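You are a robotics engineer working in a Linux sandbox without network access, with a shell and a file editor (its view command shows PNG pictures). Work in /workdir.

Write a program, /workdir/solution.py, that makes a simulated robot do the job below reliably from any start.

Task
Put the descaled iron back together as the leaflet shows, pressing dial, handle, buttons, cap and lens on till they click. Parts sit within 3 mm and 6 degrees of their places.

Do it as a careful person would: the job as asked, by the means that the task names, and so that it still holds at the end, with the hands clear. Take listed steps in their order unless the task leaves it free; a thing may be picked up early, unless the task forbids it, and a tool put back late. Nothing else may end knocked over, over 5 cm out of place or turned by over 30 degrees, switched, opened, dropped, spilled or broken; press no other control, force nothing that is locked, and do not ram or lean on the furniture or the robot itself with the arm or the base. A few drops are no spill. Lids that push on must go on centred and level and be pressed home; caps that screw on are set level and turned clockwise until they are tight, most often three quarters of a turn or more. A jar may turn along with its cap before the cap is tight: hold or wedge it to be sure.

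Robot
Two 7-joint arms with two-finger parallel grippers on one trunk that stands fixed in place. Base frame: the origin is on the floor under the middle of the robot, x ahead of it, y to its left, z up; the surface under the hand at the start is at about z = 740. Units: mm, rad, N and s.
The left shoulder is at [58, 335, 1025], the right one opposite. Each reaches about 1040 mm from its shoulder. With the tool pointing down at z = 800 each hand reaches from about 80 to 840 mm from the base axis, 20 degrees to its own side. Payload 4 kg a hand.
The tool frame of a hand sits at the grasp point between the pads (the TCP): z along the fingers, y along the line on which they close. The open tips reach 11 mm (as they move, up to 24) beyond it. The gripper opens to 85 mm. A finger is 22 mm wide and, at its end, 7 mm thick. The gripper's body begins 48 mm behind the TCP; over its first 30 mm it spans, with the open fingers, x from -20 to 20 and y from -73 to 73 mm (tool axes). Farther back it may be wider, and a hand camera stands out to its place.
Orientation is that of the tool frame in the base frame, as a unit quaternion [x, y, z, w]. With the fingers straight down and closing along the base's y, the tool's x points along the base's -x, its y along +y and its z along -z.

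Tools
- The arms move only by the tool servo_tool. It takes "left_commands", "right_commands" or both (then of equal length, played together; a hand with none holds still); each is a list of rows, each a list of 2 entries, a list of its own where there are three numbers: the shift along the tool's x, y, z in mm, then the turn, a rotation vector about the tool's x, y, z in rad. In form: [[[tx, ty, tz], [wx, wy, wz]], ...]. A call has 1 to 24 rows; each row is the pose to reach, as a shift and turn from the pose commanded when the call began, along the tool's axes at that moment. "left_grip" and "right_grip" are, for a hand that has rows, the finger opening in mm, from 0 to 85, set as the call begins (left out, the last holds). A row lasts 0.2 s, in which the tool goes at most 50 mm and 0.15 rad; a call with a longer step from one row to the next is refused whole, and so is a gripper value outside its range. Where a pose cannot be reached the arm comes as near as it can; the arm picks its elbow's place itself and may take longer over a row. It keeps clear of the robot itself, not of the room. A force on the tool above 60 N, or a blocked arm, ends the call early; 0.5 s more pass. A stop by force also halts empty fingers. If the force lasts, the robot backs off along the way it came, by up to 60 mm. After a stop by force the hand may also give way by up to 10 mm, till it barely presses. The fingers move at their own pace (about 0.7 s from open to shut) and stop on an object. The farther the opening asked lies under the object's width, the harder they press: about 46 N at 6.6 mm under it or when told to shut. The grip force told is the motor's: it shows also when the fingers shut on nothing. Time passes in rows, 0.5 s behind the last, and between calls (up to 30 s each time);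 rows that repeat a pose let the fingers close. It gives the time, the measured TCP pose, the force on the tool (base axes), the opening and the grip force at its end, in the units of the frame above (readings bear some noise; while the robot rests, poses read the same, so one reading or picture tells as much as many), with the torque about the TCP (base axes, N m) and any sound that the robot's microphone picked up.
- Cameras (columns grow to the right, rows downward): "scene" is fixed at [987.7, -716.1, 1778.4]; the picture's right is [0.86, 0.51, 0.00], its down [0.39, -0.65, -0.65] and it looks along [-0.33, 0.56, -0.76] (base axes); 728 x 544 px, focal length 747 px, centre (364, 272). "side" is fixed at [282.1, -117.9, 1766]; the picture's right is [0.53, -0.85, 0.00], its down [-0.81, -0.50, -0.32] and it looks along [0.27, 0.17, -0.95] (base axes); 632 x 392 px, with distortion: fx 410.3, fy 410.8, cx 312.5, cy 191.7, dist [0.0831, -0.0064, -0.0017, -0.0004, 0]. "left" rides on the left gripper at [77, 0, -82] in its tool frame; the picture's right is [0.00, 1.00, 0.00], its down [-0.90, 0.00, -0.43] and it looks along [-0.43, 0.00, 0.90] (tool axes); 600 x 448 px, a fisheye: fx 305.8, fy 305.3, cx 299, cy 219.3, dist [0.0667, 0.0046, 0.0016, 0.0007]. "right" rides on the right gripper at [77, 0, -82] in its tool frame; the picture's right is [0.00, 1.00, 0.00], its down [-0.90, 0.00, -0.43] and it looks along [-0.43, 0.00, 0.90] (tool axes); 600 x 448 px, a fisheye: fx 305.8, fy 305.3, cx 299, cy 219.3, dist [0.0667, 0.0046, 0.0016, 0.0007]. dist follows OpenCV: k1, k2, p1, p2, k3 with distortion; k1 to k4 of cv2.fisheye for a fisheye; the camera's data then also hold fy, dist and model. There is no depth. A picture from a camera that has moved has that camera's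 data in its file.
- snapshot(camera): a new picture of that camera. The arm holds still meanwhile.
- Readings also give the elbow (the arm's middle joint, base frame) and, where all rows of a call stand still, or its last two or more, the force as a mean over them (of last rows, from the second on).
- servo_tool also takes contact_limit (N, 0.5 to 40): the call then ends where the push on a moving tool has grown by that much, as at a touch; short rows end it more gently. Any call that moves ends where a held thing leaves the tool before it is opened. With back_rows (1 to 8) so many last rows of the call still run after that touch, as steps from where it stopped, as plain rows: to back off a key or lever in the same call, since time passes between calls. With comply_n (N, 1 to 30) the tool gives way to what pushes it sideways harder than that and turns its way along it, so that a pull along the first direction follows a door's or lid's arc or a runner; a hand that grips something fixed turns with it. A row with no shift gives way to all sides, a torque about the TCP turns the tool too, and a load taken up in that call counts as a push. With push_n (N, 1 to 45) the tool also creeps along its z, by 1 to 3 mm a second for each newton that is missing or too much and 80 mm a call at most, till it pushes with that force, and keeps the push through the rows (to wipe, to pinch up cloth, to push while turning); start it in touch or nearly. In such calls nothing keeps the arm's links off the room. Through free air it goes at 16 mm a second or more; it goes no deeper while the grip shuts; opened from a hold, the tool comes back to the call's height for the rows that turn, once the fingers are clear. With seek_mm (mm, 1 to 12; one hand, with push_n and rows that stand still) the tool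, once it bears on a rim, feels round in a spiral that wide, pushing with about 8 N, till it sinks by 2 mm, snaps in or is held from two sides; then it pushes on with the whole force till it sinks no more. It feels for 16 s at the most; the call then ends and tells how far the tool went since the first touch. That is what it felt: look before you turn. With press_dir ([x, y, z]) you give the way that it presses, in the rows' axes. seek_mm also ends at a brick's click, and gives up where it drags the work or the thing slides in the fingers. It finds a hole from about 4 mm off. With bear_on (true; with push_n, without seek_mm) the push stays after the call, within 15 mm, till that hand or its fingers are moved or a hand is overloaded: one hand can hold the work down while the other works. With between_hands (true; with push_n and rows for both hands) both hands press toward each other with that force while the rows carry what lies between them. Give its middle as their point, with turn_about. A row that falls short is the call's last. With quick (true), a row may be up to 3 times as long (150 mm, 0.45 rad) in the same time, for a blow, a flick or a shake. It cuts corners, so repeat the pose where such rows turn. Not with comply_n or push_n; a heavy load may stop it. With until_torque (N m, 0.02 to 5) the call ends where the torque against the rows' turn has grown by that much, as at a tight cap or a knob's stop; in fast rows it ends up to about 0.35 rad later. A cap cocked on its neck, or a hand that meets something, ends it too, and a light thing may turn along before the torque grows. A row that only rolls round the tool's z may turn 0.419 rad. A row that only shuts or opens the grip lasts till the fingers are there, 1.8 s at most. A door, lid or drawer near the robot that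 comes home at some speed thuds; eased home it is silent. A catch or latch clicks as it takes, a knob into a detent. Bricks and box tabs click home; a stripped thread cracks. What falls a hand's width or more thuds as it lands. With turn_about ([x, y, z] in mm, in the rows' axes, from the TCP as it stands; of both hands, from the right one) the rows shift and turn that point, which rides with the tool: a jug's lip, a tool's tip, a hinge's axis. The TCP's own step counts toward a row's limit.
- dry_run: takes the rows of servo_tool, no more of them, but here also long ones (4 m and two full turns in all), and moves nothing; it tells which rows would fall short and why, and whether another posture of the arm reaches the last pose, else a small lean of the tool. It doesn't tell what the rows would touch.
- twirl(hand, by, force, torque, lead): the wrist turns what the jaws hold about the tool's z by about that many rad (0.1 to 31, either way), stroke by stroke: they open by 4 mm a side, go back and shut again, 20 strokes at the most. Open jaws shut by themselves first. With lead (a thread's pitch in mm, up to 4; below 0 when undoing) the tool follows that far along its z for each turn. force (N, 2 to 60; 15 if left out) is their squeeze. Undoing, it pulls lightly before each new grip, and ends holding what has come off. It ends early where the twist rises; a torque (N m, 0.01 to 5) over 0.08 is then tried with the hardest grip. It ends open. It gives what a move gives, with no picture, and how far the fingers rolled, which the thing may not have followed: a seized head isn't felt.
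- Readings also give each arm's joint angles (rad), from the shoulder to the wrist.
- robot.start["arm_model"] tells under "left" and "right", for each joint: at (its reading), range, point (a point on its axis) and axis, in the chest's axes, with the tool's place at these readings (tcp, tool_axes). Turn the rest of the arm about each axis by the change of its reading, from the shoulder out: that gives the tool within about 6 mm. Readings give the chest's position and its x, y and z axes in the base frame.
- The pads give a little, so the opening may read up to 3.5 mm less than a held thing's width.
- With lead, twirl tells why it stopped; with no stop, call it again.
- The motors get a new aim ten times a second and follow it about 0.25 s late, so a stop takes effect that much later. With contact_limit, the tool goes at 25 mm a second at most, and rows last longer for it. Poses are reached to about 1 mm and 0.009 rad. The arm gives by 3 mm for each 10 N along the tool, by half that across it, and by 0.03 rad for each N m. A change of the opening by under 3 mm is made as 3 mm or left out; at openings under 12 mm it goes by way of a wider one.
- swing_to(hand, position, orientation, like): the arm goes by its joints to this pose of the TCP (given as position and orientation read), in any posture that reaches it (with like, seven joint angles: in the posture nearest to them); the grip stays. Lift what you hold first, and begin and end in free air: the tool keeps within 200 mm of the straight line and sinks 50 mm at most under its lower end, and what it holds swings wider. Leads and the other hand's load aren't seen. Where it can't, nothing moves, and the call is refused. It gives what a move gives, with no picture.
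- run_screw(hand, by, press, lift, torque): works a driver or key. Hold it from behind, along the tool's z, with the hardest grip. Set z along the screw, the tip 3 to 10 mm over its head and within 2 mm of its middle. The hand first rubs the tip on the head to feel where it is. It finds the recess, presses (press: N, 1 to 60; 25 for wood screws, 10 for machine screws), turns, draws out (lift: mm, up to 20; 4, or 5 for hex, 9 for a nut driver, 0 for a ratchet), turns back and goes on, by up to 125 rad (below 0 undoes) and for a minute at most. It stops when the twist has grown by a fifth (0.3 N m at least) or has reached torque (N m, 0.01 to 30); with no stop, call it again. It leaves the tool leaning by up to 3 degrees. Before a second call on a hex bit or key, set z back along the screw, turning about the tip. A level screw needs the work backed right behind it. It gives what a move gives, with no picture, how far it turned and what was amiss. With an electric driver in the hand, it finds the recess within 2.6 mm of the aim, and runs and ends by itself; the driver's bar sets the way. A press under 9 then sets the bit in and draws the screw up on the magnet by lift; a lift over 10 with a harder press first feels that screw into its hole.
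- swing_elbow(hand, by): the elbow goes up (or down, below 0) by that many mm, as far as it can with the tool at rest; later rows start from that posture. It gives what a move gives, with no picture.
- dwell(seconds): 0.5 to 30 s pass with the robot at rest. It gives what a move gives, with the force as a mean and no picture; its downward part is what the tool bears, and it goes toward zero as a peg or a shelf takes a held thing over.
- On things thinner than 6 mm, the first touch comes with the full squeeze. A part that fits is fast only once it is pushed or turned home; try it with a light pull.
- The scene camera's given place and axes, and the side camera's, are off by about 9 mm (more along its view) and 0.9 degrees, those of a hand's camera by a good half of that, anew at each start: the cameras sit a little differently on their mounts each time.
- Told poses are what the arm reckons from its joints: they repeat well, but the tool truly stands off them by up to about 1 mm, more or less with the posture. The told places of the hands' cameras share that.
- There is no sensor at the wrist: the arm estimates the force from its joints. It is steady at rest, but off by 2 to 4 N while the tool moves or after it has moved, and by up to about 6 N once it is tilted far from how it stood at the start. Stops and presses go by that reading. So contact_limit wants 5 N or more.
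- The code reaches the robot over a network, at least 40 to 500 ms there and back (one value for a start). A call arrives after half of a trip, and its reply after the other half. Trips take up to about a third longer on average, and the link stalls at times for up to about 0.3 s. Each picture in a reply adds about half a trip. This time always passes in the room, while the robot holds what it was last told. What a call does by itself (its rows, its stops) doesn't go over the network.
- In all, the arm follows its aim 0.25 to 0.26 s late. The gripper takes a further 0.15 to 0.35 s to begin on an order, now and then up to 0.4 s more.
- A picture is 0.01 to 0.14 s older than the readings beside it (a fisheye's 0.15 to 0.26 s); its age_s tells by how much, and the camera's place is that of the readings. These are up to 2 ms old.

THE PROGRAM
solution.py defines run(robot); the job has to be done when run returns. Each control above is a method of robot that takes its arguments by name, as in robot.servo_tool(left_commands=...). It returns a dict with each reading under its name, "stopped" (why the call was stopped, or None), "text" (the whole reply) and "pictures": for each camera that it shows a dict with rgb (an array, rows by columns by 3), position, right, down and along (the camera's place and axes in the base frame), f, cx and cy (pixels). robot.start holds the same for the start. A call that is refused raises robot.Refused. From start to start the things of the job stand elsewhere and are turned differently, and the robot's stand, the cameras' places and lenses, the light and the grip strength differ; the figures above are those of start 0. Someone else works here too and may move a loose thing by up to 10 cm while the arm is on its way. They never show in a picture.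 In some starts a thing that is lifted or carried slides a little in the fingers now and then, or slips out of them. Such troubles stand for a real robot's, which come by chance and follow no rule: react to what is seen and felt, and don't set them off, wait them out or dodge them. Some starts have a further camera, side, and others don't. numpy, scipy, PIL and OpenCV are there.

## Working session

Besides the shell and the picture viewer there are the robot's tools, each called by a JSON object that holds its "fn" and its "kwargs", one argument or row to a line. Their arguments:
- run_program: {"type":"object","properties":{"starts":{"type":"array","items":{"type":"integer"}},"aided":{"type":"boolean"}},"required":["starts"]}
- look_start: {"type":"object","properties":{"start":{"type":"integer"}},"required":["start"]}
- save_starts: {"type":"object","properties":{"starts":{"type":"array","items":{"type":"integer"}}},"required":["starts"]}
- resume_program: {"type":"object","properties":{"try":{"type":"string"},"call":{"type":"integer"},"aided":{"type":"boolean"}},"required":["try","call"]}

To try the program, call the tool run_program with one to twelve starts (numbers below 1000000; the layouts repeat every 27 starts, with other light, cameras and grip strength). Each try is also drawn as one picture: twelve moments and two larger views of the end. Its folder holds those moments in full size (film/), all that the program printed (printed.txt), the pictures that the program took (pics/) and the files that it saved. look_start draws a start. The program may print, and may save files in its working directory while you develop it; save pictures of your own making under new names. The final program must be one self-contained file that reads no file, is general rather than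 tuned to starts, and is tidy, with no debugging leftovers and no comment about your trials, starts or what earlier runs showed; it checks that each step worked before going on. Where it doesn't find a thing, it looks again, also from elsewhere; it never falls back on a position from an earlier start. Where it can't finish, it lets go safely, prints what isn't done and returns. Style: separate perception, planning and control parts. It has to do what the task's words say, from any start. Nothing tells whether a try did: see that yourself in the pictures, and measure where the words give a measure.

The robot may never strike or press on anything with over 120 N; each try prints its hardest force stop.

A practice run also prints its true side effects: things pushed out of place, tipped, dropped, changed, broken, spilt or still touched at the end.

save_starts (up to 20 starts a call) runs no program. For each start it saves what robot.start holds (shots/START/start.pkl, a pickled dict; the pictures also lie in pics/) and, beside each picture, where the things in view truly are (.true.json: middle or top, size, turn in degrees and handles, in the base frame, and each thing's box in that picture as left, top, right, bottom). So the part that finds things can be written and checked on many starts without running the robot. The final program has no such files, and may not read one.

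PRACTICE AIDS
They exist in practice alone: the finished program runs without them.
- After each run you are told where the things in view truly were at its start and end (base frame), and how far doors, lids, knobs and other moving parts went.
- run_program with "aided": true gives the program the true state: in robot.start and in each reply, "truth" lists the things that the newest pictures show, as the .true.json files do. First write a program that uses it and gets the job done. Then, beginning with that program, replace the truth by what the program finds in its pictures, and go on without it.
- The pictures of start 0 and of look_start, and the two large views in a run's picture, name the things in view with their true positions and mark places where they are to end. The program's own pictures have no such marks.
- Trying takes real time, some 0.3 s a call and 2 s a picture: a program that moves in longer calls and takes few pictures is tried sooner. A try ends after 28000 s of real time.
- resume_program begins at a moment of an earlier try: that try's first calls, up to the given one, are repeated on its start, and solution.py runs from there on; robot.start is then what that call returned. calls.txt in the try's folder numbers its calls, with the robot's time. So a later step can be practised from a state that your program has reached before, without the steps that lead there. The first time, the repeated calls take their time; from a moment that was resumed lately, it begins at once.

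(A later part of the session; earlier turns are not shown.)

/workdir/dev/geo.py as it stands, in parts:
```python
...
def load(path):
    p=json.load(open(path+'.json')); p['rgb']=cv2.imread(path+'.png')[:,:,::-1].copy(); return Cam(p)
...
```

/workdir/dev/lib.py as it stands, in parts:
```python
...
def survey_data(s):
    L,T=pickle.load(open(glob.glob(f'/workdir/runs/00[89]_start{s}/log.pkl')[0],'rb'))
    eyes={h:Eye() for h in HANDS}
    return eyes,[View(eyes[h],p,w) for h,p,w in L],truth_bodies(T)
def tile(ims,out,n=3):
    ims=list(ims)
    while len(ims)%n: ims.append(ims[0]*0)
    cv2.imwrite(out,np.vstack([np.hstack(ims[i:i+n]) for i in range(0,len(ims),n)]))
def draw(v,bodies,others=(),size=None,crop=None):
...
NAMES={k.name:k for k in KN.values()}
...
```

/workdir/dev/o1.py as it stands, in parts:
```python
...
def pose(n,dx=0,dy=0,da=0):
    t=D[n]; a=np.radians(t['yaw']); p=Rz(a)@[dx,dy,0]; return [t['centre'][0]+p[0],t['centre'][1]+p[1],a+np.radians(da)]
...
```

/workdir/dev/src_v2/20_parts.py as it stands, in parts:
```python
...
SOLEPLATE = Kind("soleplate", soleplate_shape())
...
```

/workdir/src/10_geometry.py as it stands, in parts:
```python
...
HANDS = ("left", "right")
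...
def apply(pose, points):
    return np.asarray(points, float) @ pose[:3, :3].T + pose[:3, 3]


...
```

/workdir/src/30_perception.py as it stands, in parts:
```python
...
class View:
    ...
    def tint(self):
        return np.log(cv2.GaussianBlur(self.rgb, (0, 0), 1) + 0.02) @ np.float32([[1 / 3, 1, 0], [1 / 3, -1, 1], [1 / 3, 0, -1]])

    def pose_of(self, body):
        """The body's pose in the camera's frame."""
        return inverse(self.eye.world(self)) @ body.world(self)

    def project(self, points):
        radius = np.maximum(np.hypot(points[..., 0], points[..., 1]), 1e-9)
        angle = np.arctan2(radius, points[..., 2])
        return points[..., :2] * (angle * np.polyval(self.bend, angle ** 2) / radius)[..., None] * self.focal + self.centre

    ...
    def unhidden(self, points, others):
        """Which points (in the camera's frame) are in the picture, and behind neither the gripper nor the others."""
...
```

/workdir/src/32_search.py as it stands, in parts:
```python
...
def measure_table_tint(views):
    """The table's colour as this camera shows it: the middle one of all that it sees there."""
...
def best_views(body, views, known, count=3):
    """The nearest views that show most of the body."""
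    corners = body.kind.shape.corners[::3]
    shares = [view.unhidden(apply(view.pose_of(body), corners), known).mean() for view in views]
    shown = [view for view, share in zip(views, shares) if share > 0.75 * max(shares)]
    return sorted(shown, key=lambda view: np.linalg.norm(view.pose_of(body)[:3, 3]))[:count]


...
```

```bash
cd /workdir && cat src/40_reach.py src/45_grasps.py src/50_control.py
```

```text
# ======================================================================================
# Planning: the arms' reach and paths
# ======================================================================================

SIDE = {"left": 1.0, "right": -1.0}
SHOULDER = {hand: np.array([58.0, 335.0 * SIDE[hand], 1025.0]) for hand in HANDS}
UPPER_ARM, FOREARM, WRIST_TO_TCP = 420.8, 314.3, 309.5
MAX_STRETCH = 724.0
TURNING_RADIUS = 520.0


def wrist_offset(hand, tool):
    return tool[:3, 3] - WRIST_TO_TCP * tool[:3, 2] - SHOULDER[hand]


def joint_angles(hand, tool):
    """The joint angles with the elbow up, or None beyond the arm's reach. The right arm mirrors the left."""
    mirror = np.diag([1.0, SIDE[hand], 1.0])
    wrist, axes = mirror @ wrist_offset(hand, tool), mirror @ tool[:3, :3] @ mirror
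    stretch = np.linalg.norm(wrist)
    if not 260 < stretch <= MAX_STRETCH + 0.5:
        return None
    along = wrist / stretch
    raised = np.arccos((UPPER_ARM ** 2 + stretch ** 2 - FOREARM ** 2) / (2 * UPPER_ARM * stretch))
    upper = along * np.cos(raised) + unit(UP - along * along[2]) * np.sin(raised)
    angles, link = [], np.eye(3)
    for direction in (upper, (wrist - UPPER_ARM * upper) / FOREARM, axes[:, 2]):
        x, y, z = link.T @ direction
        angles += [np.arctan2(y, x), np.arccos(np.clip(z, -1, 1))]
        link = link @ rot_z(angles[-2]) @ rot_y(angles[-1])
    x, y, _ = link.T @ axes[:, 0]
    return np.array([-angles[0], *angles[1:], np.arctan2(-y, -x)])


def within_reach(hand, tool):
    """The pose, drawn level toward the shoulder as far as needed."""
    offset = wrist_offset(hand, tool)
    excess = np.hypot(*offset[:2]) - np.sqrt(MAX_STRETCH ** 2 - offset[2] ** 2)
    return shifted(tool, *(-max(excess, 0) * unit(offset[:2])))


def at_height(pose, z):
    return shifted(pose, z=z - pose[2, 3])


def between(start, end, count=None):
    """Poses along the straight line, close enough to be rows of a servo call."""
    step = untwist(inverse(start) @ end)
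    count = count or int(max(np.linalg.norm(step[:3]) / 45, np.linalg.norm(step[3:]) / 0.14)) + 1
    return [start @ twist(step * (k + 1) / count) for k in range(count)]


def heading(hand, tool, last_joint):
    """The tool's yaw, counted in such a way that it never jumps while the last joint keeps within its range."""
    offset = wrist_offset(hand, tool)
    about = np.arctan2(offset[1], offset[0]) + SIDE[hand] * (np.pi - last_joint)
    return about + wrap(np.arctan2(-tool[0, 1], tool[1, 1]) - about)


def flight(hand, start, last_joint, goal, cruise):
    """Waypoints up from the start, round the shoulder at the cruising height, and down onto the goal."""
    turn = heading(hand, goal, joint_angles(hand, goal)[6]) - heading(hand, start, last_joint)
    ends = [at_height(pose, max(pose[2, 3], cruise)) for pose in (start, goal)]
    offsets = [pose[:2, 3] - SHOULDER[hand][:2] for pose in ends]
    polar = np.array([[np.hypot(*offset), np.arctan2(offset[1], offset[0]), pose[2, 3]] for offset, pose in zip(offsets, ends)])
    if abs(turn) > 0.3 or abs(polar[1, 1] - polar[0, 1]) > 0.3:
        polar[:, 0] = np.minimum(polar[:, 0], TURNING_RADIUS)
    tilt = untwist(frame(rotation=(rot_z(turn) @ start[:3, :3]).T @ goal[:3, :3]))
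    count = int(max(np.hypot(turn, np.linalg.norm(tilt)) / 0.13, np.linalg.norm((polar[1] - polar[0]) * (1, 560, 1)) / 42)) + 1
    arc = []
    for share in np.linspace(0, 1, count + 1):
        radius, bearing, z = polar[0] + share * (polar[1] - polar[0])
        place = SHOULDER[hand] * (1, 1, 0) + (radius * np.cos(bearing), radius * np.sin(bearing), z)
        arc.append(frame(place, rot_z(share * turn) @ start[:3, :3]) @ twist(share * tilt))
    return [within_reach(hand, pose) for pose in between(start, ends[0]) + arc + [ends[1]] + between(ends[1], goal)]


# ======================================================================================
# Planning: where and how to hold and to press
# ======================================================================================

TILTS = np.radians([0, -7, 7, -14, 14, -21, 21, -28, 28, -35, 35, -42])
OPEN_BY, LET_GO_BY = 14, 5
LIFT = 45

# One part's way from where it lies to a seat. The part is given by its pose between the pads (a frame with
# the tool's axes), so that the tool stands at pose @ inverse(pads @ part) when the part is at that pose.
Transfer = namedtuple("Transfer", "cost hand width pads part source_turn seat_turn early")


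def posture_cost(hand, tool):
    angles = joint_angles(hand, tool)
    if angles is None or abs(angles[6]) > 2.8 or angles[5] > 1.95 or angles[3] > 2.45 or SIDE[hand] * tool[1, 3] < -260:
        return np.inf
    stretch = np.linalg.norm(wrist_offset(hand, tool))
    return (max(stretch - 660, 0) / 20) ** 2 + 30 * max(abs(angles[6]) - 2.2, 0) ** 2 + 0.05 * angles[6] ** 2


def crowding_cost(tool, width, obstacles):
    """Grows as the hand comes near things, and is infinite where it would touch one."""
    gripper, cost = gripper_at(round(width)), 0.0
    points = apply(tool, np.vstack([gripper.points[::2], CAMERA_AND_WRIST.points]))
    for body in obstacles:
        shape, pose = body.kind.shape, body.world()
        local = apply(inverse(pose), points)
        local = local[((local > shape.corners.min(0) - 8) & (local < shape.corners.max(0) + 8)).all(1)]
        if len(local):
            gap = min(shape.distance(local).min(), gripper.distance(apply(inverse(tool) @ pose, shape.points[::3])).min())
            if gap < 0.5:
                return np.inf
            cost += max(8 / gap - 1, 0) + max(6 - gap, 0)
    return cost


def cheapest_turn(hand, pose, turns, grasp, width, obstacles, lift, raises=(0,), like=None):
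    """Of a pose's equivalent turns, the one best suited to the grasp (the tool's pose in the part's frame)."""
    options = []
    for turn in (level(0, 0, 0, 2 * np.pi * k / turns) for k in range(turns)):
        tool = pose @ turn @ grasp
        swing = 0 if like is None else np.linalg.norm(untwist(inverse(like) @ tool)[3:])
        options.append((posture_cost(hand, shifted(tool, z=lift)) + swing, turn, tool))
    best = (np.inf, None, 0)
    for cost, turn, tool in sorted(options, key=lambda option: option[0]):
        for height in raises:
            if cost + height < best[0] and posture_cost(hand, tool) < np.inf:
                total = cost + height + crowding_cost(shifted(tool, z=height), width, obstacles)
                best = (total, turn, height) if total < best[0] else best
    return best


def pads_on(x, yaw, tilt, tips, slide=0.0):
    """The frame between the pads, 7 mm behind the tips, when their lowest point is at the height given."""
    height = tips + 4 + 3 * np.cos(tilt) + 7 * abs(np.sin(tilt)) + slide * np.sin(tilt)
    return frame((x, 0, height), pointing_down(yaw, tilt))


def pads_in_tool(width, slide=0.0):
    return frame((slide, 0, tip_reach(width) - 7))


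def grasps(kind):
    """Every way to hold the part, as (cost, width, pads in the tool, part between the pads), cheapest first."""
    ways = [(np.degrees(tilt) ** 2 / 100 + abs(slide) / 2 + 3 * rank, grip.width, pads_in_tool(grip.width, slide),
             inverse(pads_on(grip.x, grip.yaw, tilt, tips, slide)))
            for grip in kind.grips for tilt in TILTS for slide in grip.slides for rank, tips in enumerate(grip.tips)]
    return sorted(ways, key=lambda way: way[0])


def plan_transfer(part, seat, obstacles, lead, early=0, hands=HANDS):
    """The best way for one hand to take the part to the seat, or None."""
    kind, best = part.kind, Transfer(np.inf, *[None] * 7)
    for cost, width, pads, between_pads in grasps(kind):
        grasp = inverse(pads @ between_pads)
        for hand in hands:
            if cost >= best.cost:
                break
            taking = cheapest_turn(hand, part.world(), kind.turns, grasp, min(width + OPEN_BY, 85), obstacles, LIFT)
            if cost + taking[0] < best.cost:
                placing = cheapest_turn(hand, seat, kind.turns, grasp, width + LET_GO_BY, obstacles, lead + 25,
                                        range(0, early + 1, 2))
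                if cost + taking[0] + placing[0] < best.cost:
                    best = Transfer(cost + taking[0] + placing[0], hand, width, pads, between_pads, taking[1], *placing[1:])
    return best if best.hand else None


def plan_push(part, obstacles, present, preferred):
    """The hand, and its pose in the part's frame, with which the finger tips just touch the part's top."""
    (x, width), shape = part.kind.push, part.kind.shape
    top = max(solid.high[0, 2] for solid in shape.solids if solid.distance(np.array([x, width / 2, solid.centre[2]])) < 0)
    spot, best = part.world() @ frame((x, 0, 0)), (np.inf, None, None)
    for hand, tilt, slide in product(HANDS, TILTS, (0, 4, -4)):
        cost = np.degrees(tilt) ** 2 / 40 + abs(slide) + 3 * (hand != preferred)
        if cost >= best[0]:
            continue
        grasp = pads_on(0, 0, tilt, top, slide) @ inverse(pads_in_tool(width, slide))
        extra, turn, _ = cheapest_turn(hand, spot, TWO_WAYS if width else ANY_WAY, grasp, width, obstacles, 25, like=present)
        if cost + extra < best[0]:
            best = (cost + extra, hand, frame((x, 0, 0)) @ turn @ grasp)
    return best[1:]


# ======================================================================================
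# Control
# ======================================================================================

CLEAR_OF_ALL = TABLE + 145
ROWS_PER_CALL = 20
TOUCH = 7.0


class Setback(Exception):
    """A step did not go as planned and may be tried again."""


class Arm:
    """Moves one hand and keeps its latest readings. Rows count from the commanded pose, tracked here as the aim."""

    def __init__(self, robot, hand):
        self.robot, self.hand, self.reply = robot, hand, robot.start
        self.eye = Eye()
        self.bias = np.zeros(3)
        self.first_view = self.view_of(robot.start["pictures"][hand])
        self.aim = self.pose
        self.load = None
        self.parked = False

    def reading(self, name):
        return np.array(self.reply[f"{self.hand}_{name}"], float)

    @property
    def pose(self):
        return frame(self.reading("position") + self.bias, Rotation.from_quat(self.reading("orientation")).as_matrix())

    @property
    def width(self):
        return float(self.reading("width"))

    def view_of(self, picture):
        view = View(self.eye, picture, self.width)
        self.bias += 0.5 * (view.pose[:3, 3] - self.pose[:3, 3]) if self.bias.any() else view.pose[:3, 3] - self.pose[:3, 3]
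        return view

    def settle(self):
        """Lets the free arm come to rest, and squares the aim with where it stands."""
        self.reply = self.robot.dwell(seconds=0.5)
        miss = untwist(inverse(self.aim) @ self.pose)
        self.aim = self.aim @ twist(miss * (0.6 if np.linalg.norm(miss * (1, 1, 1, 100, 100, 100)) < 1.3 else 1))

    def look(self):
        self.settle()
        return self.view_of(self.robot.snapshot(camera=self.hand)["pictures"][self.hand])

    def servo(self, poses, grip=None, **options):
        """One servo call through these poses."""
        steps = [untwist(inverse(self.aim) @ pose).tolist() for pose in poses]
        options[f"{self.hand}_commands"] = [[step[:3], step[3:]] for step in steps]
        if grip is not None:
            options[f"{self.hand}_grip"] = float(np.clip(grip, 0, 85))
        self.reply = self.robot.servo_tool(**options)
        self.parked = False
        miss = untwist(inverse(poses[-1]) @ self.pose)
        arrived = np.linalg.norm(miss[:3]) < 6 and np.linalg.norm(miss[3:]) < 0.04 and "commanded pose" not in self.reply["text"]
        self.aim = poses[-1] if arrived and not self.reply["stopped"] else self.pose
        return arrived

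    def follow(self, waypoints, **options):
        rows = [self.aim]
        for waypoint in waypoints:
            if not np.allclose(waypoint, rows[-1], atol=1e-6):
                rows += between(rows[-1], waypoint)
        rows = rows[1:] or rows
        for first in range(0, len(rows), ROWS_PER_CALL):
            arrived = self.servo(rows[first:first + ROWS_PER_CALL], **options)
            if self.reply["stopped"]:
                raise Setback(f"the {self.hand} arm {self.reply['stopped']}")
            if not arrived:
                return False
        return True

    def raise_elbow(self):
        if abs(self.reading("joint angles")[2]) > 0.35:
            self.reply = self.robot.swing_elbow(hand=self.hand, by=300)
            self.aim = self.pose

    def fly(self, goal, grip=None, floor=CLEAR_OF_ALL):
        """Goes to the goal with the fingers and their load above the floor."""
        goal = within_reach(self.hand, goal)
        hang = -apply(frame(rotation=goal[:3, :3]) @ self.load.parent.pose @ self.load.pose,
                      self.load.kind.shape.corners)[:, 2].min() if self.load else 24
        for _ in range(3):
            if self.follow(flight(self.hand, self.aim, self.reading("joint angles")[6], goal, floor + hang), grip=grip):
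                return
            self.raise_elbow()
        raise Setback(f"the {self.hand} arm falls short of its goal")

    def park(self):
        if not self.parked:
            side = SIDE[self.hand]
            self.fly(frame((450, 520 * side, TABLE + 250), pointing_down(np.pi * side)))
            self.raise_elbow()
            self.parked = True

    def rise(self, height):
        self.follow([within_reach(self.hand, shifted(self.aim, z=z)) for z in np.linspace(0, height, int(height / 25) + 2)[1:]])

    def set_grip(self, width):
        self.servo([self.aim], grip=width)

    def lower(self, goal, force=TOUCH, by_way_of=(), pace=4.0):
        """Goes straight down onto the goal, but stops and relaxes when it meets that force. Tells whether it did."""
        top = by_way_of[-1] if by_way_of else self.aim
        count = min(int(abs(top[2, 3] - goal[2, 3]) / pace) + 1, 24 - len(by_way_of))
        self.servo([*by_way_of, *between(top, goal, count)], contact_limit=force)
        stopped = self.reply["stopped"]
        if stopped and "as much as was asked" not in stopped:
            raise Setback(f"the {self.hand} arm {stopped}")
        self.aim = at_height(goal, self.pose[2, 3]) if stopped else goal
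        return bool(stopped)

    def heard_click(self):
        return any(line.startswith("heard") and ("snap" in line or "click" in line) for line in self.reply["text"].splitlines())
```

```bash
cd /workdir && cat src/60_job.py dev/t_log.py dev/t_aided.py dev/lib.py dev/d1.py dev/d2.py dev/s1.py dev/hd.py
```

```text
# ======================================================================================
# The job
# ======================================================================================

FIXED = (0,) * 6
IRON_PLAY = (3, 3, 0.8, 0.002, 0.002, 0.04)
IN_SEAT = (0.4, 0.4, 0.3, 0.002, 0.002, 0.008)
BETWEEN_PADS = (0.6, 0.6, 0.6, 0.003, 0.01, 0.01)
GIVE = 0.65
SEATED = 1.5


def play_of(body, play):
    return np.array(play) * (1, 1, 1, 1, 1, body.kind.turns != ANY_WAY)


def pecks(kind, count=30):
    """Small shifts and turns, spiralling outward, with which a part feels for its guide."""
    for k in range(1, count + 1):
        radius, angle = 0.33 * np.sqrt(k), 2.4 * k
        turn = 0 if kind.turns == ANY_WAY else np.sin(1.7 * k) * min(0.004 + 0.0005 * k, 0.012)
        yield level(radius * np.cos(angle), radius * np.sin(angle), 0, turn)


class Job:
    def __init__(self, robot):
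        self.arms = {hand: Arm(robot, hand) for hand in HANDS}
        self.things = []
        self.iron = []

    def use(self, hand):
        for other in HANDS:
            if other != hand:
                self.arms[other].park()
        return self.arms[hand]

    def others(self, part):
        return [thing for thing in self.things if thing is not part]

    def locate(self, part, views):
        part.pose = at_height(part.pose, TABLE + 6 * (part.kind in (PUMP, ROD)))
        fit(views, {part: play_of(part, (3, 3, 0.7 * (len(views) > 1), 0, 0, 0.05))}, self.things, (7, 3, 2, 1.5))

    def locate_iron(self, views):
        base = self.iron[0]
        base.pose = level(*base.pose[:2, 3], TABLE, yaw_of(base.pose))
        fit(views, {part: play_of(part, IN_SEAT) if part.parent else IRON_PLAY for part in self.iron}, self.things, (7, 3, 2, 1.5))

    def locate_held(self, part, view):
        fit([view], {part.parent: BETWEEN_PADS, part: FIXED}, radii=(4, 2.5, 1.5))

    def pick(self, part, plan):
        arm = self.use(plan.hand)
        grasp = plan.source_turn @ inverse(plan.pads @ plan.part)
        arm.fly(shifted(part.world() @ grasp, z=120), grip=plan.width + OPEN_BY)
        high = arm.look()
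        self.locate(part, [high])
        arm.follow([shifted(part.world() @ grasp, z=min(part.kind.shape.height + 10, 40))])
        near = arm.look()
        self.locate(part, [high, near])
        goal = part.world() @ grasp
        if arm.lower(goal, by_way_of=[at_height(goal, arm.aim[2, 3])]) and arm.pose[2, 3] - goal[2, 3] > 2:
            raise Setback("touched something on the way down")
        arm.set_grip(0)
        if abs(arm.width - plan.width + 1) > 4:
            raise Setback("the fingers missed")
        pads = Body(None, plan.pads, arm.eye.parent)
        part.pose, part.parent = inverse(arm.pose @ plan.pads) @ part.world() @ plan.source_turn, pads
        part.pose[1, 3] = plan.part[1, 3]
        arm.load = part
        arm.rise(LIFT)
        self.locate_held(part, arm.look())
        return arm

    def feel_in(self, arm, part, place, early):
        """Takes the held part down its guides to the place. Tells whether it clicked."""
        kind, grasp = part.kind, inverse(part.parent.pose @ part.pose)
        nudges, goal, way, clicked = pecks(kind), place @ grasp, [], False
        while True:
            arm.lower(shifted(goal, z=early or -7), by_way_of=way or [at_height(goal, arm.aim[2, 3])] * 2)
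            clicked |= arm.heard_click()
            gap = arm.pose[2, 3] - goal[2, 3]
            at_rim = any(abs(gap - rim) < 1.6 for rim in kind.rims)
            for force in (15, 25):
                if not at_rim and not clicked and gap > early + SEATED:
                    arm.lower(shifted(goal, z=early - GIVE * force), force, pace=3)
                    clicked |= arm.heard_click()
                    gap = arm.pose[2, 3] - goal[2, 3]
                    at_rim = any(abs(gap - rim) < 1.6 for rim in kind.rims)
            if gap < early + SEATED or (not at_rim and gap < min(kind.rims)):
                return clicked
            nudge = next(nudges, None)
            if nudge is None:
                raise Setback(f"the {kind.name} does not find its guide")
            goal = place @ nudge @ grasp
            way = [shifted(arm.aim, z=3)] + [shifted(goal, z=gap + 3)] * 2

    def insert(self, arm, part, plan, carrier, seat):
        kind, lead = part.kind, max(part.kind.rims)

        def place(height=0):
            pose = carrier.world() @ seat @ plan.seat_turn
            return shifted(level(*pose[:3, 3], yaw_of(pose)), z=height)

        def tool(height):
            return place(height) @ inverse(part.parent.pose @ part.pose)

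        above = tool(lead + 45)
        arm.fly(shifted(above, *(-45 * unit(above[:2, 0]))))
        high = arm.look()
        self.locate_iron([high])
        arm.follow([within_reach(arm.hand, tool(lead + 30)), tool(lead + 9)])
        near = arm.look()
        self.locate_held(part, near)
        self.locate_iron([high, near])
        clicked = self.feel_in(arm, part, place(), plan.early)
        arm.set_grip(plan.width + LET_GO_BY)
        part.pose, part.parent, arm.load = seat @ plan.seat_turn, carrier, None
        self.iron.append(part)
        arm.rise(35)
        return clicked

    def press(self, part, preferred, clicked):
        hand, grasp = plan_push(part, self.others(part), self.arms[preferred].aim, preferred)
        arm = self.use(hand)
        hover = shifted(part.world() @ grasp, z=part.kind.early + 22)
        if np.linalg.norm(untwist(inverse(arm.aim) @ hover) * (1, 1, 0, 300, 300, 300)) < 25:
            arm.follow([at_height(arm.aim, hover[2, 3])])
            arm.follow([hover], grip=part.kind.push[1])
        else:
            arm.fly(shifted(hover, z=40))
            arm.follow([hover], grip=part.kind.push[1])
        self.locate_iron([arm.look()])
        goal = part.world() @ grasp
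        arm.lower(shifted(goal, z=-9), by_way_of=[at_height(goal, arm.aim[2, 3])])
        for force in (15, 28, 40):
            clicked |= arm.heard_click()
            if arm.pose[2, 3] - goal[2, 3] > 1 or (part.kind.clicks and not clicked):
                arm.lower(shifted(goal, z=-4 - GIVE * force), force, pace=3)
        clicked |= arm.heard_click()
        gap = arm.pose[2, 3] - goal[2, 3]
        arm.rise(30)
        return gap, clicked

    def assemble(self):
        for kind, on, place in LEAFLET:
            carrier, seat = [part for part in self.iron if part.kind is on][0], frame(place)
            part = [thing for thing in self.things if thing.kind is kind and thing not in self.iron][0]
            plan = plan_transfer(part, carrier.world() @ seat, self.others(part), max(kind.rims), kind.early)
            clicked = self.insert(self.pick(part, plan), part, plan, carrier, seat)
            self.press(part, plan.hand, clicked)
        for arm in self.arms.values():
            arm.park()

import pickle, traceback, time, sys
np.set_printoptions(suppress=True,precision=1,linewidth=200)
LOG=[]; JOB=[None]; OUT=open('log.txt','w'); NCALL=[0]
def say(*a): print(*a,file=OUT,flush=True)
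def snap_state(view):
    j=JOB[0]; out=[]
    for b in j.things:
        try: out.append((b.kind.name,b.world(view) if not any(isinstance(c,Tool) and c is not view.eye.parent for c in b.chain()) else None,'held' if any(isinstance(c,Tool) for c in b.chain()) else 'iron' if b in j.iron else 'loose'))
        except Exception: pass
    return out
class Spy:
    def __init__(s,r): s.r=r; s.start=r.start; s.Refused=r.Refused; s.last=r.start
    def __getattr__(s,n):
        def f(**k):
            NCALL[0]+=1; s.last=getattr(s.r,n)(**k); return s.last
        return f
_view_of=Arm.view_of
def view_of(self,picture):
    v=_view_of(self,picture); v.n=len(LOG); v.truth=self.robot.last.get('truth'); LOG.append(dict(hand=self.hand,picture=picture,width=self.width,truth=v.truth,clock=self.reply['clock'],call=NCALL[0])); return v
Arm.view_of=view_of
_fit=fit
def fit(views,*a,**k):
    _fit(views,*a,**k)
    for v in views:
        if JOB[0] and hasattr(v,'n'): LOG[v.n].update(state=snap_state(v),mount=v.eye.pose)
_servo=Arm.servo
def servo(self,poses,grip=None,**o):
    w0=self.width; ok=_servo(self,poses,grip,**o); r=self.reply
    extra=[l for l in r['text'].split('\n') if l and not l.startswith(('clock','left_','right_','chest','truth')) and 'allow a turn' not in l]
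    extra=['TOUCH' if 'as much as was asked' in l else l for l in extra]
    if o or r['stopped'] or extra or not ok or (grip==0) or (grip is None and abs(w0-self.width)>1):
        say('    c%d'%NCALL[0],self.hand[0],*[v for k,v in o.items()],'w%.1f'%self.width,'miss',self.pose[:3,3]-poses[-1][:3,3],'z%.1f'%(self.pose[2,3]-REF[0]),'F',self.reading('contact_force').round(),' | '.join(extra)[:260])
    return ok
Arm.servo=servo
REF=[0]
def wrap_method(name,after,cls=None):
    cls=cls or Job; f=getattr(cls,name)
    def g(self,*a,**k):
        st=after(self,None,*a); r=f(self,*a,**k); after(self,[st,r],*a); return r
    setattr(cls,name,g)
def d6(a,b): return (untwist(inverse(a)@b)*[1,1,1,1e3,1e3,1e3]).round(1)
def a_loc(j,st,part,views):
    if st is None: return part.pose
    say('  loc',[v.n for v in views],d6(st[0],part.pose),'sup%.2f'%edge_support(views,part,j.things))
def a_held(j,st,part,view):
    if st is None: return part.parent.pose
    say('  held',view.n,d6(st[0],part.parent.pose),'sup%.2f'%edge_support([view],part),'w',LOG[view.n]['width'])
def a_iron(j,st,views):
    if st is None: return j.iron[0].pose,j.iron[-1].world()
    say('  iron',[v.n for v in views],d6(st[0][0],j.iron[0].pose),'sup',' '.join('%.0f'%(100*edge_support(views,b,j.things)) for b in j.iron))
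def a_pick(j,st,part,plan):
    if st is None: REF[0]=0; say('##',part.kind.name,plan.hand,'cost%.0f tilt%.0f early%d slide%d'%(plan.cost,np.degrees(np.arcsin(-plan.part[0,2])),plan.early,plan.pads[0,3]),'c%d'%NCALL[0],'t%.0f'%j.arms[plan.hand].reply['clock'])
def a_feel(j,st,arm,part,place,early):
    if st is None: REF[0]=(place@inverse(part.parent.pose@part.pose))[2,3]; return NCALL[0]
    say('  FEEL',part.kind.name,'calls',NCALL[0]-st[0],'gap%.1f'%(arm.pose[2,3]-REF[0]),'click',st[1]); REF[0]=0
def a_press(j,st,part,*a):
    if st is not None: say('  PRESS',part.kind.name,'gap%.1f'%st[1][0],'click',st[1][1])
wrap_method('locate',a_loc); wrap_method('locate_held',a_held); wrap_method('locate_iron',a_iron); wrap_method('pick',a_pick); wrap_method('feel_in',a_feel); wrap_method('press',a_press)
def save_log(): pickle.dump(LOG,open('log.pkl','wb'))

KN={'soleplate':SOLEPLATE,'rack':RACK,'thermostat':THERMOSTAT,'seal':SEAL,'skirt':SKIRT,'tank':TANK,'rest':HEEL,'dial':DIAL,'pump':PUMP,'handle':HANDLE,'button':BUTTON,'rod':ROD,'lens':LENS,'cap':CAP}
SURVEY = [(600, 410, 250, 90, -15), (620, 110, 250, 90, -15), (640, 150, 220, 180, -20), (570, 170, 170, 270, 15), (600, 420, 250, 270, -15)]
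def refresh(j,view):
    for b in j.things:
        if b.parent is None:
            T=[t for t in view.truth or [] if KN.get(t['name'].split()[-1]) is b.kind]
            taken=lambda t: any(o is not b and o.kind is b.kind and (o.parent is not None and (t['foot_top_z'][0]>748) or o.parent is None and np.linalg.norm(o.pose[:2,3]-t['centre'][:2])<6) for o in j.things)
            T=sorted([t for t in T if not taken(t)],key=lambda t:np.linalg.norm(b.pose[:2,3]-t['centre'][:2]))
            if T and np.linalg.norm(b.pose[:2,3]-T[0]['centre'][:2])>6:
                t=T[0]; say('  MOVED',b.kind.name,'view',view.n,b.pose[:2,3],round(np.degrees(yaw_of(b.pose))),'->',t['centre'],t['yaw'],t['tilt'])
                b.pose=level(*t['centre'][:2],t['foot_top_z'][0],np.radians(t['yaw']))
_look=Arm.look
def look(self):
    v=_look(self)
    if len(LOG)>12: refresh(JOB[0],v)
    return v
Arm.look=look
def run(robot):
    robot=Spy(robot); j=Job(robot); JOB[0]=j; V=[a.first_view for a in j.arms.values()]
    for t in robot.start['truth']:
        k=KN.get(t['name'].split()[-1])
        if k and not any(b.kind is k and np.linalg.norm(b.pose[:2,3]-t['centre'][:2])<8 for b in j.things): j.things.append(Body(k,level(*t['centre'][:2],t['foot_top_z'][0],np.radians(t['yaw']))))
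    j.iron=[b for b in j.things if b.kind is SOLEPLATE]
    try:
        for h in ('left','right'):
            a=j.use(h); s=SIDE[h]
            for x,y,z,yaw,tilt in SURVEY:
                a.fly(frame((x,y*s,TABLE+z),pointing_down(np.radians(yaw)*s,np.radians(tilt)))); V.append(a.look())
        B=j.things; eyes=[a.eye for a in j.arms.values()]
        fit(V,{**{b:play_of(b,ON_TABLE) for b in B if b.kind.shape.reach>25},**{e:MOUNT_PLAY for e in eyes}},B,(14,8,4,2.5))
        fit(V,{**{b:play_of(b,ON_TABLE) for b in B},**{e:MOUNT_PLAY for e in eyes},**{v:ARM_PLAY for v in V}},B,(2.5,1.5,1.5))
        j.assemble()
    except Exception:
        say(traceback.format_exc()); print(traceback.format_exc().splitlines()[-1][:200])
    save_log()
import glob,pickle,sys,time
for _f in sorted(glob.glob('/workdir/src/*.py')): exec(compile(open(_f).read() ,_f,'exec'))
np.set_printoptions(suppress=True,linewidth=170,precision=2)
KN={'soleplate':SOLEPLATE,'rack':RACK,'thermostat':THERMOSTAT,'seal':SEAL,'skirt':SKIRT,'tank':TANK,'rest':HEEL,'dial':DIAL,'pump':PUMP,'handle':HANDLE,'button':BUTTON,'rod':ROD,'lens':LENS,'cap':CAP}
def truth_bodies(T):
    out=[]
    for t in T:
        k=KN.get(t['name'].split()[-1])
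        if k is None: continue
        if any(b.kind is k and np.linalg.norm(b.pose[:2,3]-t['centre'][:2])<8 for b in out): continue
        out.append(Body(k,level(*t['centre'][:2],t['foot_top_z'][0],np.radians(t['yaw']))))
    return out
def survey_data(s):
    L,T=pickle.load(open(glob.glob(f'/workdir/runs/00[89]_start{s}/log.pkl')[0],'rb'))
    eyes={h:Eye() for h in HANDS}
    return eyes,[View(eyes[h],p,w) for h,p,w in L],truth_bodies(T)
def tile(ims,out,n=3):
    ims=list(ims)
    while len(ims)%n: ims.append(ims[0]*0)
    cv2.imwrite(out,np.vstack([np.hstack(ims[i:i+n]) for i in range(0,len(ims),n)]))
def draw(v,bodies,others=(),size=None,crop=None):
    O=outlines([v],bodies,{*others,*bodies}); im=(v.rgb[:,:,::-1]*255).astype('u1')
    uv=np.vstack([o.pixels for o in O]) if O else np.zeros((0,2))
    if size is None: A=np.array([[1.,0,0],[0,1,0]]); sz=(600,448)
    else:
        u=uv if crop is None else v.project(apply(v.pose_of(crop),crop.kind.shape.corners))
        if not len(u): return np.zeros((size,size,3),'u1')
        lo,hi=u.min(0),u.max(0); c=(lo+hi)/2; s=size/((hi-lo).max()*1.15+(30 if crop else 0)); A=np.array([[s,0,size/2-s*c[0]],[0,s,size/2-s*c[1]]]); sz=(size,size)
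    im=cv2.warpAffine(im,A,sz,flags=cv2.INTER_CUBIC)
    for u in uv@A[:,:2].T+A[:,2]: cv2.circle(im,tuple((u*16).round().astype(int)),10,(255,0,255),-1,cv2.LINE_AA,4)
    return im
NAMES={k.name:k for k in KN.values()}
def load_log(run):
    return pickle.load(open(glob.glob(f'/workdir/runs/{run}/log.pkl')[0],'rb'))
def log_view(L,n):
    l=L[n]; e=Eye(); m=[x for x in L if x['hand']==l['hand'] and 'mount' in x][-1]; e.pose=m['mount']; v=View(e,l['picture'],l['width'])
    B=[Body(NAMES[k],p) for k,p,w in l.get('state',[]) if p is not None]
    for b,w in zip(B,[w for k,p,w in l.get('state',[]) if p is not None]): b.where=w
    return v,B
exec(open('/workdir/dev/lib.py').read())
cal=pickle.load(open('/workdir/dev/cal.pkl','rb'))
def report(kind,V,known,B):
    t0=time.time(); rows=[]
    T=[b for b in B if b.kind is kind]
    for pose,match in candidates(kind,V,WORK_AREA,TABLE,known,4):
        fitted=[]
        for view in best_views(Body(kind,pose),V,known):
            body=Body(kind,pose); fit([view],{body:play_of(body,ON_TABLE)},known,(14,7,3,2)); fitted.append((edge_support([view],body,known),untwist(inverse(pose)@body.pose)))
        sup=np.mean([f[0] for f in fitted] or 0); p=pose@twist(np.median([f[1] for f in fitted],axis=0)) if fitted else pose
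        ok=any(np.linalg.norm((p-b.pose)[:2,3])<16 and (kind.turns==ANY_WAY or abs(wrap((yaw_of(p)-yaw_of(b.pose))*kind.turns))<0.2*kind.turns) for b in T)
        rows.append((match+sup,match,sup,ok,p))
    rows.sort(key=lambda r:-r[0]); good=[r for r in rows if r[3]]; bad=[r for r in rows if not r[3]]
    if kind is LEAFLET: good,bad=rows[:1],rows[1:]
    txt='%s %s/%s'%(kind.name[:4],'%d+%d'%(good[0][1]*100,good[0][2]*100) if good else 'NONE','%d+%d'%(bad[0][1]*100,bad[0][2]*100) if bad else '-')
    if not rows[0][3] and kind is not LEAFLET: txt+='!!!'
    return (good or rows)[0][4],txt
for s in map(int,sys.argv[1:]):
    t0=time.time(); eyes,V,B=survey_data(s); known=[]; out=[]
    for e in eyes.values(): e.table_tint=measure_table_tint([v for v in V if v.eye is e])
    for k in (TANK,DIAL,SKIRT,SOLEPLATE,HANDLE):
        p,t=report(k,V,known,B); known.append(Body(k,p)); out.append(t)
    fit(V,{**{b:play_of(b,ON_TABLE) for b in known},**{e:MOUNT_PLAY for e in eyes.values()}},known,(14,14,8,4,2.5))
    out.append('dM %.1f'%max(np.linalg.norm((eyes[h].pose-cal[s][0][h])[:3,3]) for h in HANDS))
    for k in (LEAFLET,HEEL,RACK,SEAL,BUTTON,BUTTON,THERMOSTAT,LENS,CAP):
        p,t=report(k,V,known,B); known.append(Body(k,p)); out.append(t)
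        if k is LEAFLET: out.append('%s %d'%(apply(p,[82,0,0])[:2].round(),np.degrees(yaw_of(p))))
        if k is RACK: known+=[Body(kk,p@frame(pl)) for kk,pl in RACKED]
    print(s,'%ds'%(time.time()-t0),' '.join(out),flush=True)
exec(open('/workdir/dev/lib.py').read())
cal=pickle.load(open('/workdir/dev/cal.pkl','rb'))
ims=[]
for s in map(int,sys.argv[2:]):
    eyes,V,B=survey_data(s)
    for h in HANDS: eyes[h].pose=cal[s][0][h]; eyes[h].table_tint=measure_table_tint([v for v in V if v.eye is eyes[h]])
    known=[b for b in B if b.kind in (TANK,DIAL,SKIRT,SOLEPLATE,HANDLE)]
    P=level_grid(WORK_AREA,TABLE+12); tot=0; W=0
    for v in V:
        l=apply(inverse(v.eye.world(v)),P); px=v.project(l); w=sample(v.unexplained([]),px)*v.contains(px)*(300/np.linalg.norm(l,axis=-1))**3; tot=tot+w[...,None]*sample(v.rgb,px); W=W+w[...,None]
    ims.append((tot/(W+1e-6)*255).astype('u1')[:,:,::-1])
    m=np.stack([mosaic(V,NAMES[k].look,level_grid(WORK_AREA,TABLE+NAMES[k].look.height),known) for k in sys.argv[1].split(',')],-1)
    ims.append((m.clip(0,1)*255).astype('u1')[:,:,::-1])
tile([np.ascontiguousarray(i) for i in ims],'/workdir/v/a.png',2)
exec(open('/workdir/dev/lib.py').read())
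import os; SZ=int(os.environ.get("SZ",450)); NC=int(os.environ.get("NC",3))
ims=[]
for a in sys.argv[1:]:
    run,ns=a.split(':'); L=load_log(run)
    for n in map(int,ns.split(',')):
        v,B=log_view(L,n); h=[b for b in B if b.where=='held']
        im=draw(v,B,size=SZ,crop=h[0]) if h else cv2.resize(draw(v,B),(SZ,SZ))
        cv2.putText(im,f'{run} {n}',(3,15),0,.5,(0,0,255),1); ims.append(im)
tile(ims,'/workdir/v/a.png',min(len(ims),NC))
exec(open('/workdir/dev/lib.py').read())
def grid_scores(view, outline_pts, tang, poses):
    gx,gy=cv2.Sobel(view.lab,cv2.CV_32F,1,0,ksize=3,scale=1/8),cv2.Sobel(view.lab,cv2.CV_32F,0,1,ksize=3,scale=1/8)
def held_cases(runs):
    for r in runs:
        L=load_log(r)
        for n,l in enumerate(L):
            if any(w=='held' and p is not None for k,p,w in l.get('state',[])):
                v,B=log_view(L,n); b=[b for b in B if b.where=='held'][0]
                yield r,n,v,b,l
if __name__=='__main__':
  for r,n,v,b,l in held_cases(['012_start0','012_start1']):
    intool=inverse(v.pose)@b.pose; w=l['width']
    pads=Body(None,frame((0,0,tip_reach(w)-7)),v.eye.parent); part=Body(b.kind,inverse(pads.pose)@intool,pads)
    fit([v],{pads:(0.6,0.6,0.6,0.003,0.01,0.01),part:(0,)*6},radii=(2.5,1.5)); p0=pads.pose; f0=part.world(v); s0=edge_support([v],part)
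    fit([v],{pads:(3,0.6,3,0.003,0.06,0.01),part:(0,)*6},radii=(2.5,1.5,1.5,1.5))
    d=untwist(inverse(f0)@part.world(v)); dt=inverse(v.pose)[:3,:3]@(part.world(v)-f0)[:3,3]
    print(r[-2:],n,b.kind.name[:6].ljust(6),'sup %.2f %.2f'%(s0,edge_support([v],part)),'foot',dt.round(1),'pitch %.1f'%np.degrees(untwist(inverse(p0)@pads.pose)[4]),end=' | ' if n%2 else '\n')
```

View /workdir/start0/pics/000_scene.png

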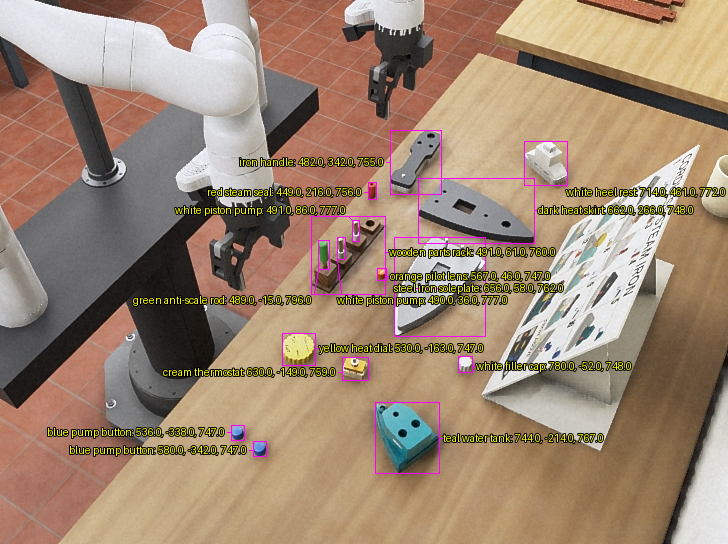

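```bash
cd /workdir && cat dev/col.py; ls runs; cat > dev/d3.py <<'EOF'
exec(open('/workdir/dev/lib.py').read())
cal=pickle.load(open('/workdir/dev/cal.pkl','rb'))
kind=NAMES[sys.argv[1]]; ims=[]
for s in map(int,sys.argv[2:]):
    eyes,V,B=survey_data(s)
    for h in HANDS: eyes[h].pose=cal[s][0][h]
    b=[b for b in B if b.kind is kind][0]
    for v in best_views(b,V,[x for x in B if x is not b],2):
        im=draw(v,[],size=150,crop=b); cv2.putText(im,str(s),(3,15),0,.5,(0,0,255),1); ims.append(im)
tile(ims,'/workdir/v/a.png',8)
EOF
python3 dev/d3.py thermostat 0 1 2 3 4 5 6 7 8 9 10 11 12 13
```

```text
exec(open('/workdir/dev/lib.py').read())
cal=pickle.load(open('/workdir/dev/cal.pkl','rb'))
SP={'soleplate':[(-75,0,16),(25,20,16),(25,-20,16),(75,0,16),(-40,32,16),(-40,-32,16)],'skirt':[(-75,0,16),(25,20,16),(25,-20,16),(75,0,16),(-40,32,16),(-40,-32,16)],
'tank':[(-42,0,54),(-8,12,54),(-8,-12,54),(-30,33,24),(-30,-33,24)],'heel rest':[(0,0,65),(0,35,24),(0,-35,24),(0,16,54)],'handle':[(-30,0,24),(0,0,24),(25,0,24),(-78,10,24)],
'dial':[(0,0,15),(10,10,15),(-10,10,15),(0,-10,15)],'thermostat':[(11,0,20),(-11,0,20),(11,5,20),(-11,-5,20)],'seal':[(5,0,32),(-5,0,32),(0,5,32),(0,-5,32)],'button':[(0,0,15),(3,3,15),(-3,-3,15)],
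'lens':[(0,0,14),(3,3,14),(-3,-3,14)],'cap':[(0,0,16),(3,3,16),(-3,-3,16)],'rod':[(0,0,99),(3,3,99),(-3,-3,99)],'rack':[(-50,0,6),(50,0,6),(0,0,6),(-75,11,22)]}
D={k:[] for k in SP}; TB=[]; TT=[]
for s in range(14):
    eyes,V,B=survey_data(s)
    for h in HANDS: eyes[h].pose=cal[s][0][h]
    for b,p in zip(B,cal[s][1]): b.pose=p if isinstance(p,np.ndarray) else b.pose
    for v in V:
        g=np.mgrid[420:800:8,-450:500:8].reshape(2,-1).T; P=apply(inverse(v.eye.world(v)),np.c_[g,np.full(len(g),TABLE)]); P=P[P[:,2]>0]; P=P[v.unhidden(P,[])]
        rgb=cv2.GaussianBlur(v.rgb,(0,0),1); px=v.project(P).round().astype(int); c=np.log(rgb[px[:,1],px[:,0]]+.02); t=np.median(c,0); TB.append(np.exp(t)); TT.append((c-t)[::20])
        for b in B:
            if b.kind.name in SP:
                P=apply(v.pose_of(b),SP[b.kind.name]); ok=v.unhidden(P,[o for o in B if o is not b])
                if ok.all():
                    px=v.project(P).round().astype(int); D[b.kind.name].append(np.median(np.log(rgb[px[:,1],px[:,0]]+.02),0)-t)
M=np.array([[1/3,1/3,1/3],[1,-1,0],[0,1,-1]])
print('table rgb',np.percentile(TB,[0,10,50,90,100],axis=0).T)
D['table']=np.vstack(TT)
for k,d in D.items():
    d=np.array(d)@M.T; q=np.percentile(d,[3,50,97],axis=0); print(k.ljust(10),len(d),'bright',q[:,0],'r-g',q[:,1],'g-b',q[:,2])
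002_start1
003_start1
004_start1
005_start1
006_start13
007_start13
008_start0
008_start2
009_start1
009_start10
009_start11
009_start12
009_start13
009_start3
009_start4
009_start5
009_start6
009_start7
009_start8
009_start9
010_start13
011_start13
012_start0
012_start1
012_start13
012_start2
013_start0
014_start0
015_start0
```

View /workdir/v/a.png

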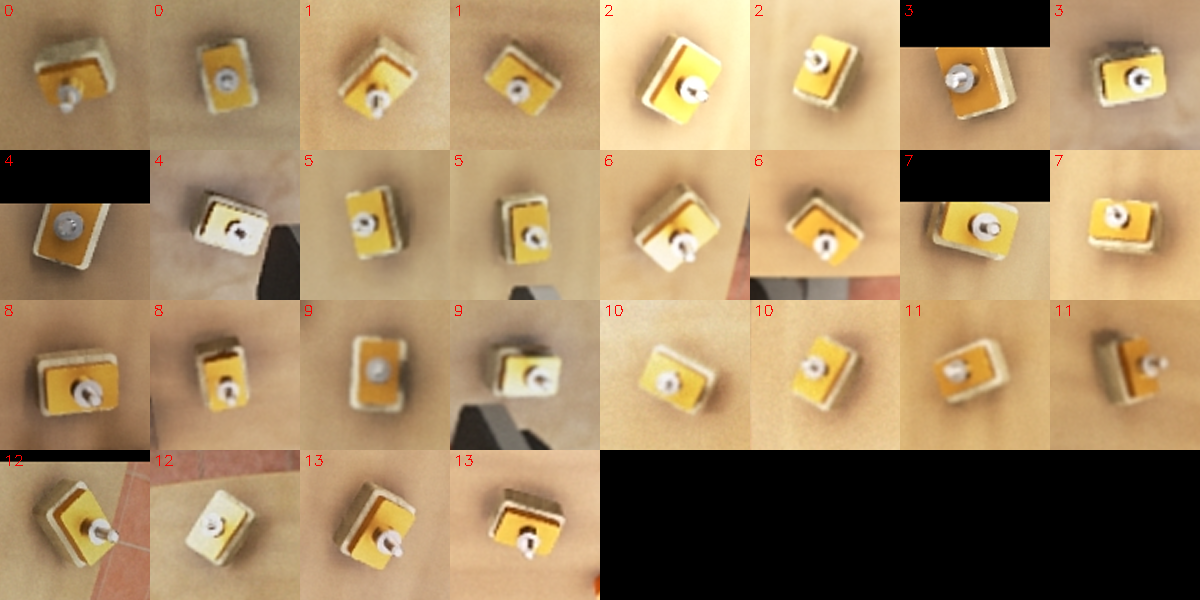

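```bash
cd /workdir && cat > dev/col2.py <<'EOF'
exec(open('/workdir/dev/lib.py').read())
cal=pickle.load(open('/workdir/dev/cal.pkl','rb'))
SP={'tank':[(-42,0,54),(-8,12,54),(-8,-12,54),(-30,33,24),(-30,-33,24)],'heel rest':[(0,0,65),(0,35,24),(0,-35,24),(0,16,54)],
'thermostat':[(11,0,20),(-11,0,20),(11,5,20),(-11,-5,20)],'rod':[(0,0,99),(3,3,99),(-3,-3,99)],'rack':[(-50,0,6),(50,0,6),(0,0,6),(-75,11,22)]}
D={k:[] for k in SP}
for s in range(14):
    eyes,V,B=survey_data(s)
    for h in HANDS: eyes[h].pose=cal[s][0][h]; eyes[h].table_tint=measure_table_tint([v for v in V if v.eye is eyes[h]])
    for b,p in zip(B,cal[s][1]): b.pose=p if isinstance(p,np.ndarray) else b.pose
    row={k:[] for k in SP}
    for v in V:
        for b in B:
            if b.kind.name in SP:
                P=apply(v.pose_of(b),SP[b.kind.name]); ok=v.unhidden(P,[o for o in B if o is not b])
                if ok.all():
                    px=v.project(P).round().astype(int); t=np.median(v.tint[px[:,1],px[:,0]],0)-v.eye.table_tint; D[b.kind.name].append(t); row[b.kind.name].append(t)
    print(s,*[np.median(r,0) for r in row.values()])
for k,d in D.items():
    q=np.percentile(d,[3,20,50,80,97],axis=0); print(k.ljust(10),len(d),'bright',q[:,0],'r-g',q[:,1],'g-b',q[:,2])
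print([ (s,[tuple(b.pose[:2,3].round().astype(int).tolist()) for b in survey_data(s)[2] if b.kind is SOLEPLATE]) for s in range(14)])
EOF
python3 dev/col2.py; python3 - <<'EOF'
import json,glob,collections
import numpy as np
D=collections.defaultdict(list)
for f in glob.glob('/workdir/shots/*/pics/*scene*.true.json'):
    T=json.load(open(f)); T=T if isinstance(T,list) else T.get('things',T)
    for t in T:
        if 'centre' in t: D[t['name']].append(t['centre'][:2])
for k,v in D.items(): v=np.array(v); print(k,len(v),v.min(0),v.max(0))
EOF
```

```text
0 [-0.03 -0.9  -0.33] [ 0.43 -0.19 -0.26] [-0.21  0.15  0.58] [ 0.07 -0.55  0.12] [-0.62  0.06 -0.01]
1 [-0.13 -0.93 -0.34] [ 0.38 -0.16 -0.31] [-0.21  0.    0.4 ] [-0.03 -0.55  0.17] [-0.51  0.07 -0.1 ]
2 [-0.19 -0.96 -0.33] [ 0.41 -0.16 -0.29] [ 0.07 -0.06  0.31] [ 0.02 -0.49  0.1 ] [-0.33  0.07 -0.03]
3 [ 0.1  -0.91 -0.34] [ 0.32 -0.06 -0.17] [-0.24  0.12  0.5 ] [ 0.01 -0.57  0.21] [-0.49  0.04 -0.06]
4 [-0.19 -1.1  -0.36] [ 0.49 -0.19 -0.25] [-0.14  0.09  0.33] [ 0.14 -0.63  0.14] [-0.72  0.03 -0.09]
5 [-0.13 -0.91 -0.35] [ 0.44 -0.17 -0.33] [-0.06  0.01  0.33] [ 0.08 -0.59  0.15] [-0.46  0.06 -0.09]
6 [ 0.   -0.86 -0.35] [ 0.39 -0.17 -0.31] [-0.01  0.01  0.35] [-0.13 -0.64  0.28] [-0.48  0.11  0.02]
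7 [-0.08 -0.86 -0.36] [ 0.49 -0.19 -0.31] [-0.01 -0.04  0.42] [ 0.16 -0.48  0.08] [-0.48  0.04 -0.12]
8 [-0.09 -0.95 -0.36] [ 0.44 -0.19 -0.3 ] [-0.02  0.03  0.39] [ 0.09 -0.57  0.11] [-0.36  0.05 -0.1 ]
9 [ 0.03 -0.83 -0.34] [ 0.45 -0.18 -0.29] [-0.2   0.12  0.35] [ 0.16 -0.53  0.07] [-0.42  0.01 -0.11]
10 [-0.09 -0.76 -0.35] [ 0.39 -0.18 -0.34] [-0.01 -0.06  0.19] [-0.06 -0.51  0.16] [-0.45  0.09 -0.04]
11 [-0.14 -0.97 -0.34] [ 0.37 -0.14 -0.29] [-0.27  0.13  0.65] [ 0.04 -0.51  0.14] [-0.53  0.04 -0.07]
12 [-0.17 -1.02 -0.34] [ 0.41 -0.16 -0.31] [ 0.09 -0.05  0.21] [ 0.06 -0.53  0.12] [-0.47  0.05 -0.1 ]
13 [-0.19 -0.95 -0.32] [ 0.44 -0.18 -0.25] [ 0.03 -0.    0.37] [ 0.1  -0.55  0.13] [-0.51  0.07 -0.09]
tank       86 bright [-0.36 -0.23 -0.08  0.04  0.18] r-g [-1.21 -1.08 -0.91 -0.76 -0.46] g-b [-0.37 -0.35 -0.34 -0.32 -0.3 ]
heel rest  67 bright [-0.17  0.35  0.42  0.48  0.53] r-g [-0.21 -0.19 -0.17 -0.15 -0.06] g-b [-0.34 -0.31 -0.29 -0.25 -0.17]
thermostat 91 bright [-0.38 -0.27 -0.05  0.14  0.4 ] r-g [-0.17 -0.09  0.03  0.15  0.2 ] g-b [-0.19  0.14  0.36  0.59  0.66]
rod        70 bright [-0.17 -0.1   0.04  0.14  0.26] r-g [-0.75 -0.67 -0.56 -0.47 -0.37] g-b [-0.06  0.05  0.14  0.28  0.35]
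rack       55 bright [-1.02 -0.6  -0.51 -0.26 -0.11] r-g [-0.1   0.03  0.05  0.09  0.16] g-b [-0.18 -0.11 -0.08  0.02  0.06]
[(0, [(656, 58)]), (1, [(650, 113)]), (2, [(630, 146)]), (3, [(718, 99)]), (4, [(613, 102)]), (5, [(623, -71)]), (6, [(727, 55)]), (7, [(569, 86)]), (8, [(611, -9)]), (9, [(571, 29)]), (10, [(660, 81)]), (11, [(631, -41)]), (12, [(696, 59)]), (13, [(552, 119)])]
steel iron soleplate 14 [552. -71.] [727. 146.]
cream thermostat 14 [ 401. -477.] [ 760. -108.]
red steam seal 14 [ 360. -207.] [829. 401.]
dark heat skirt 14 [548. 165.] [698. 481.]
teal water tank 14 [ 399. -465.] [755.  32.]
white heel rest 14 [533. 322.] [904. 494.]
white piston pump 28 [ 366. -114.] [600. 135.]
green anti-scale rod 14 [ 370. -165.] [607.  34.]
yellow heat dial 14 [ 492. -415.] [819. -97.]
iron handle 14 [382. 174.] [759. 509.]
blue pump button 28 [ 352. -422.] [804. 297.]
white filler cap 14 [ 446. -372.] [890. 182.]
orange pilot lens 14 [ 407. -425.] [820.  79.]
wooden parts rack 14 [367. -90.] [597. 110.]
```

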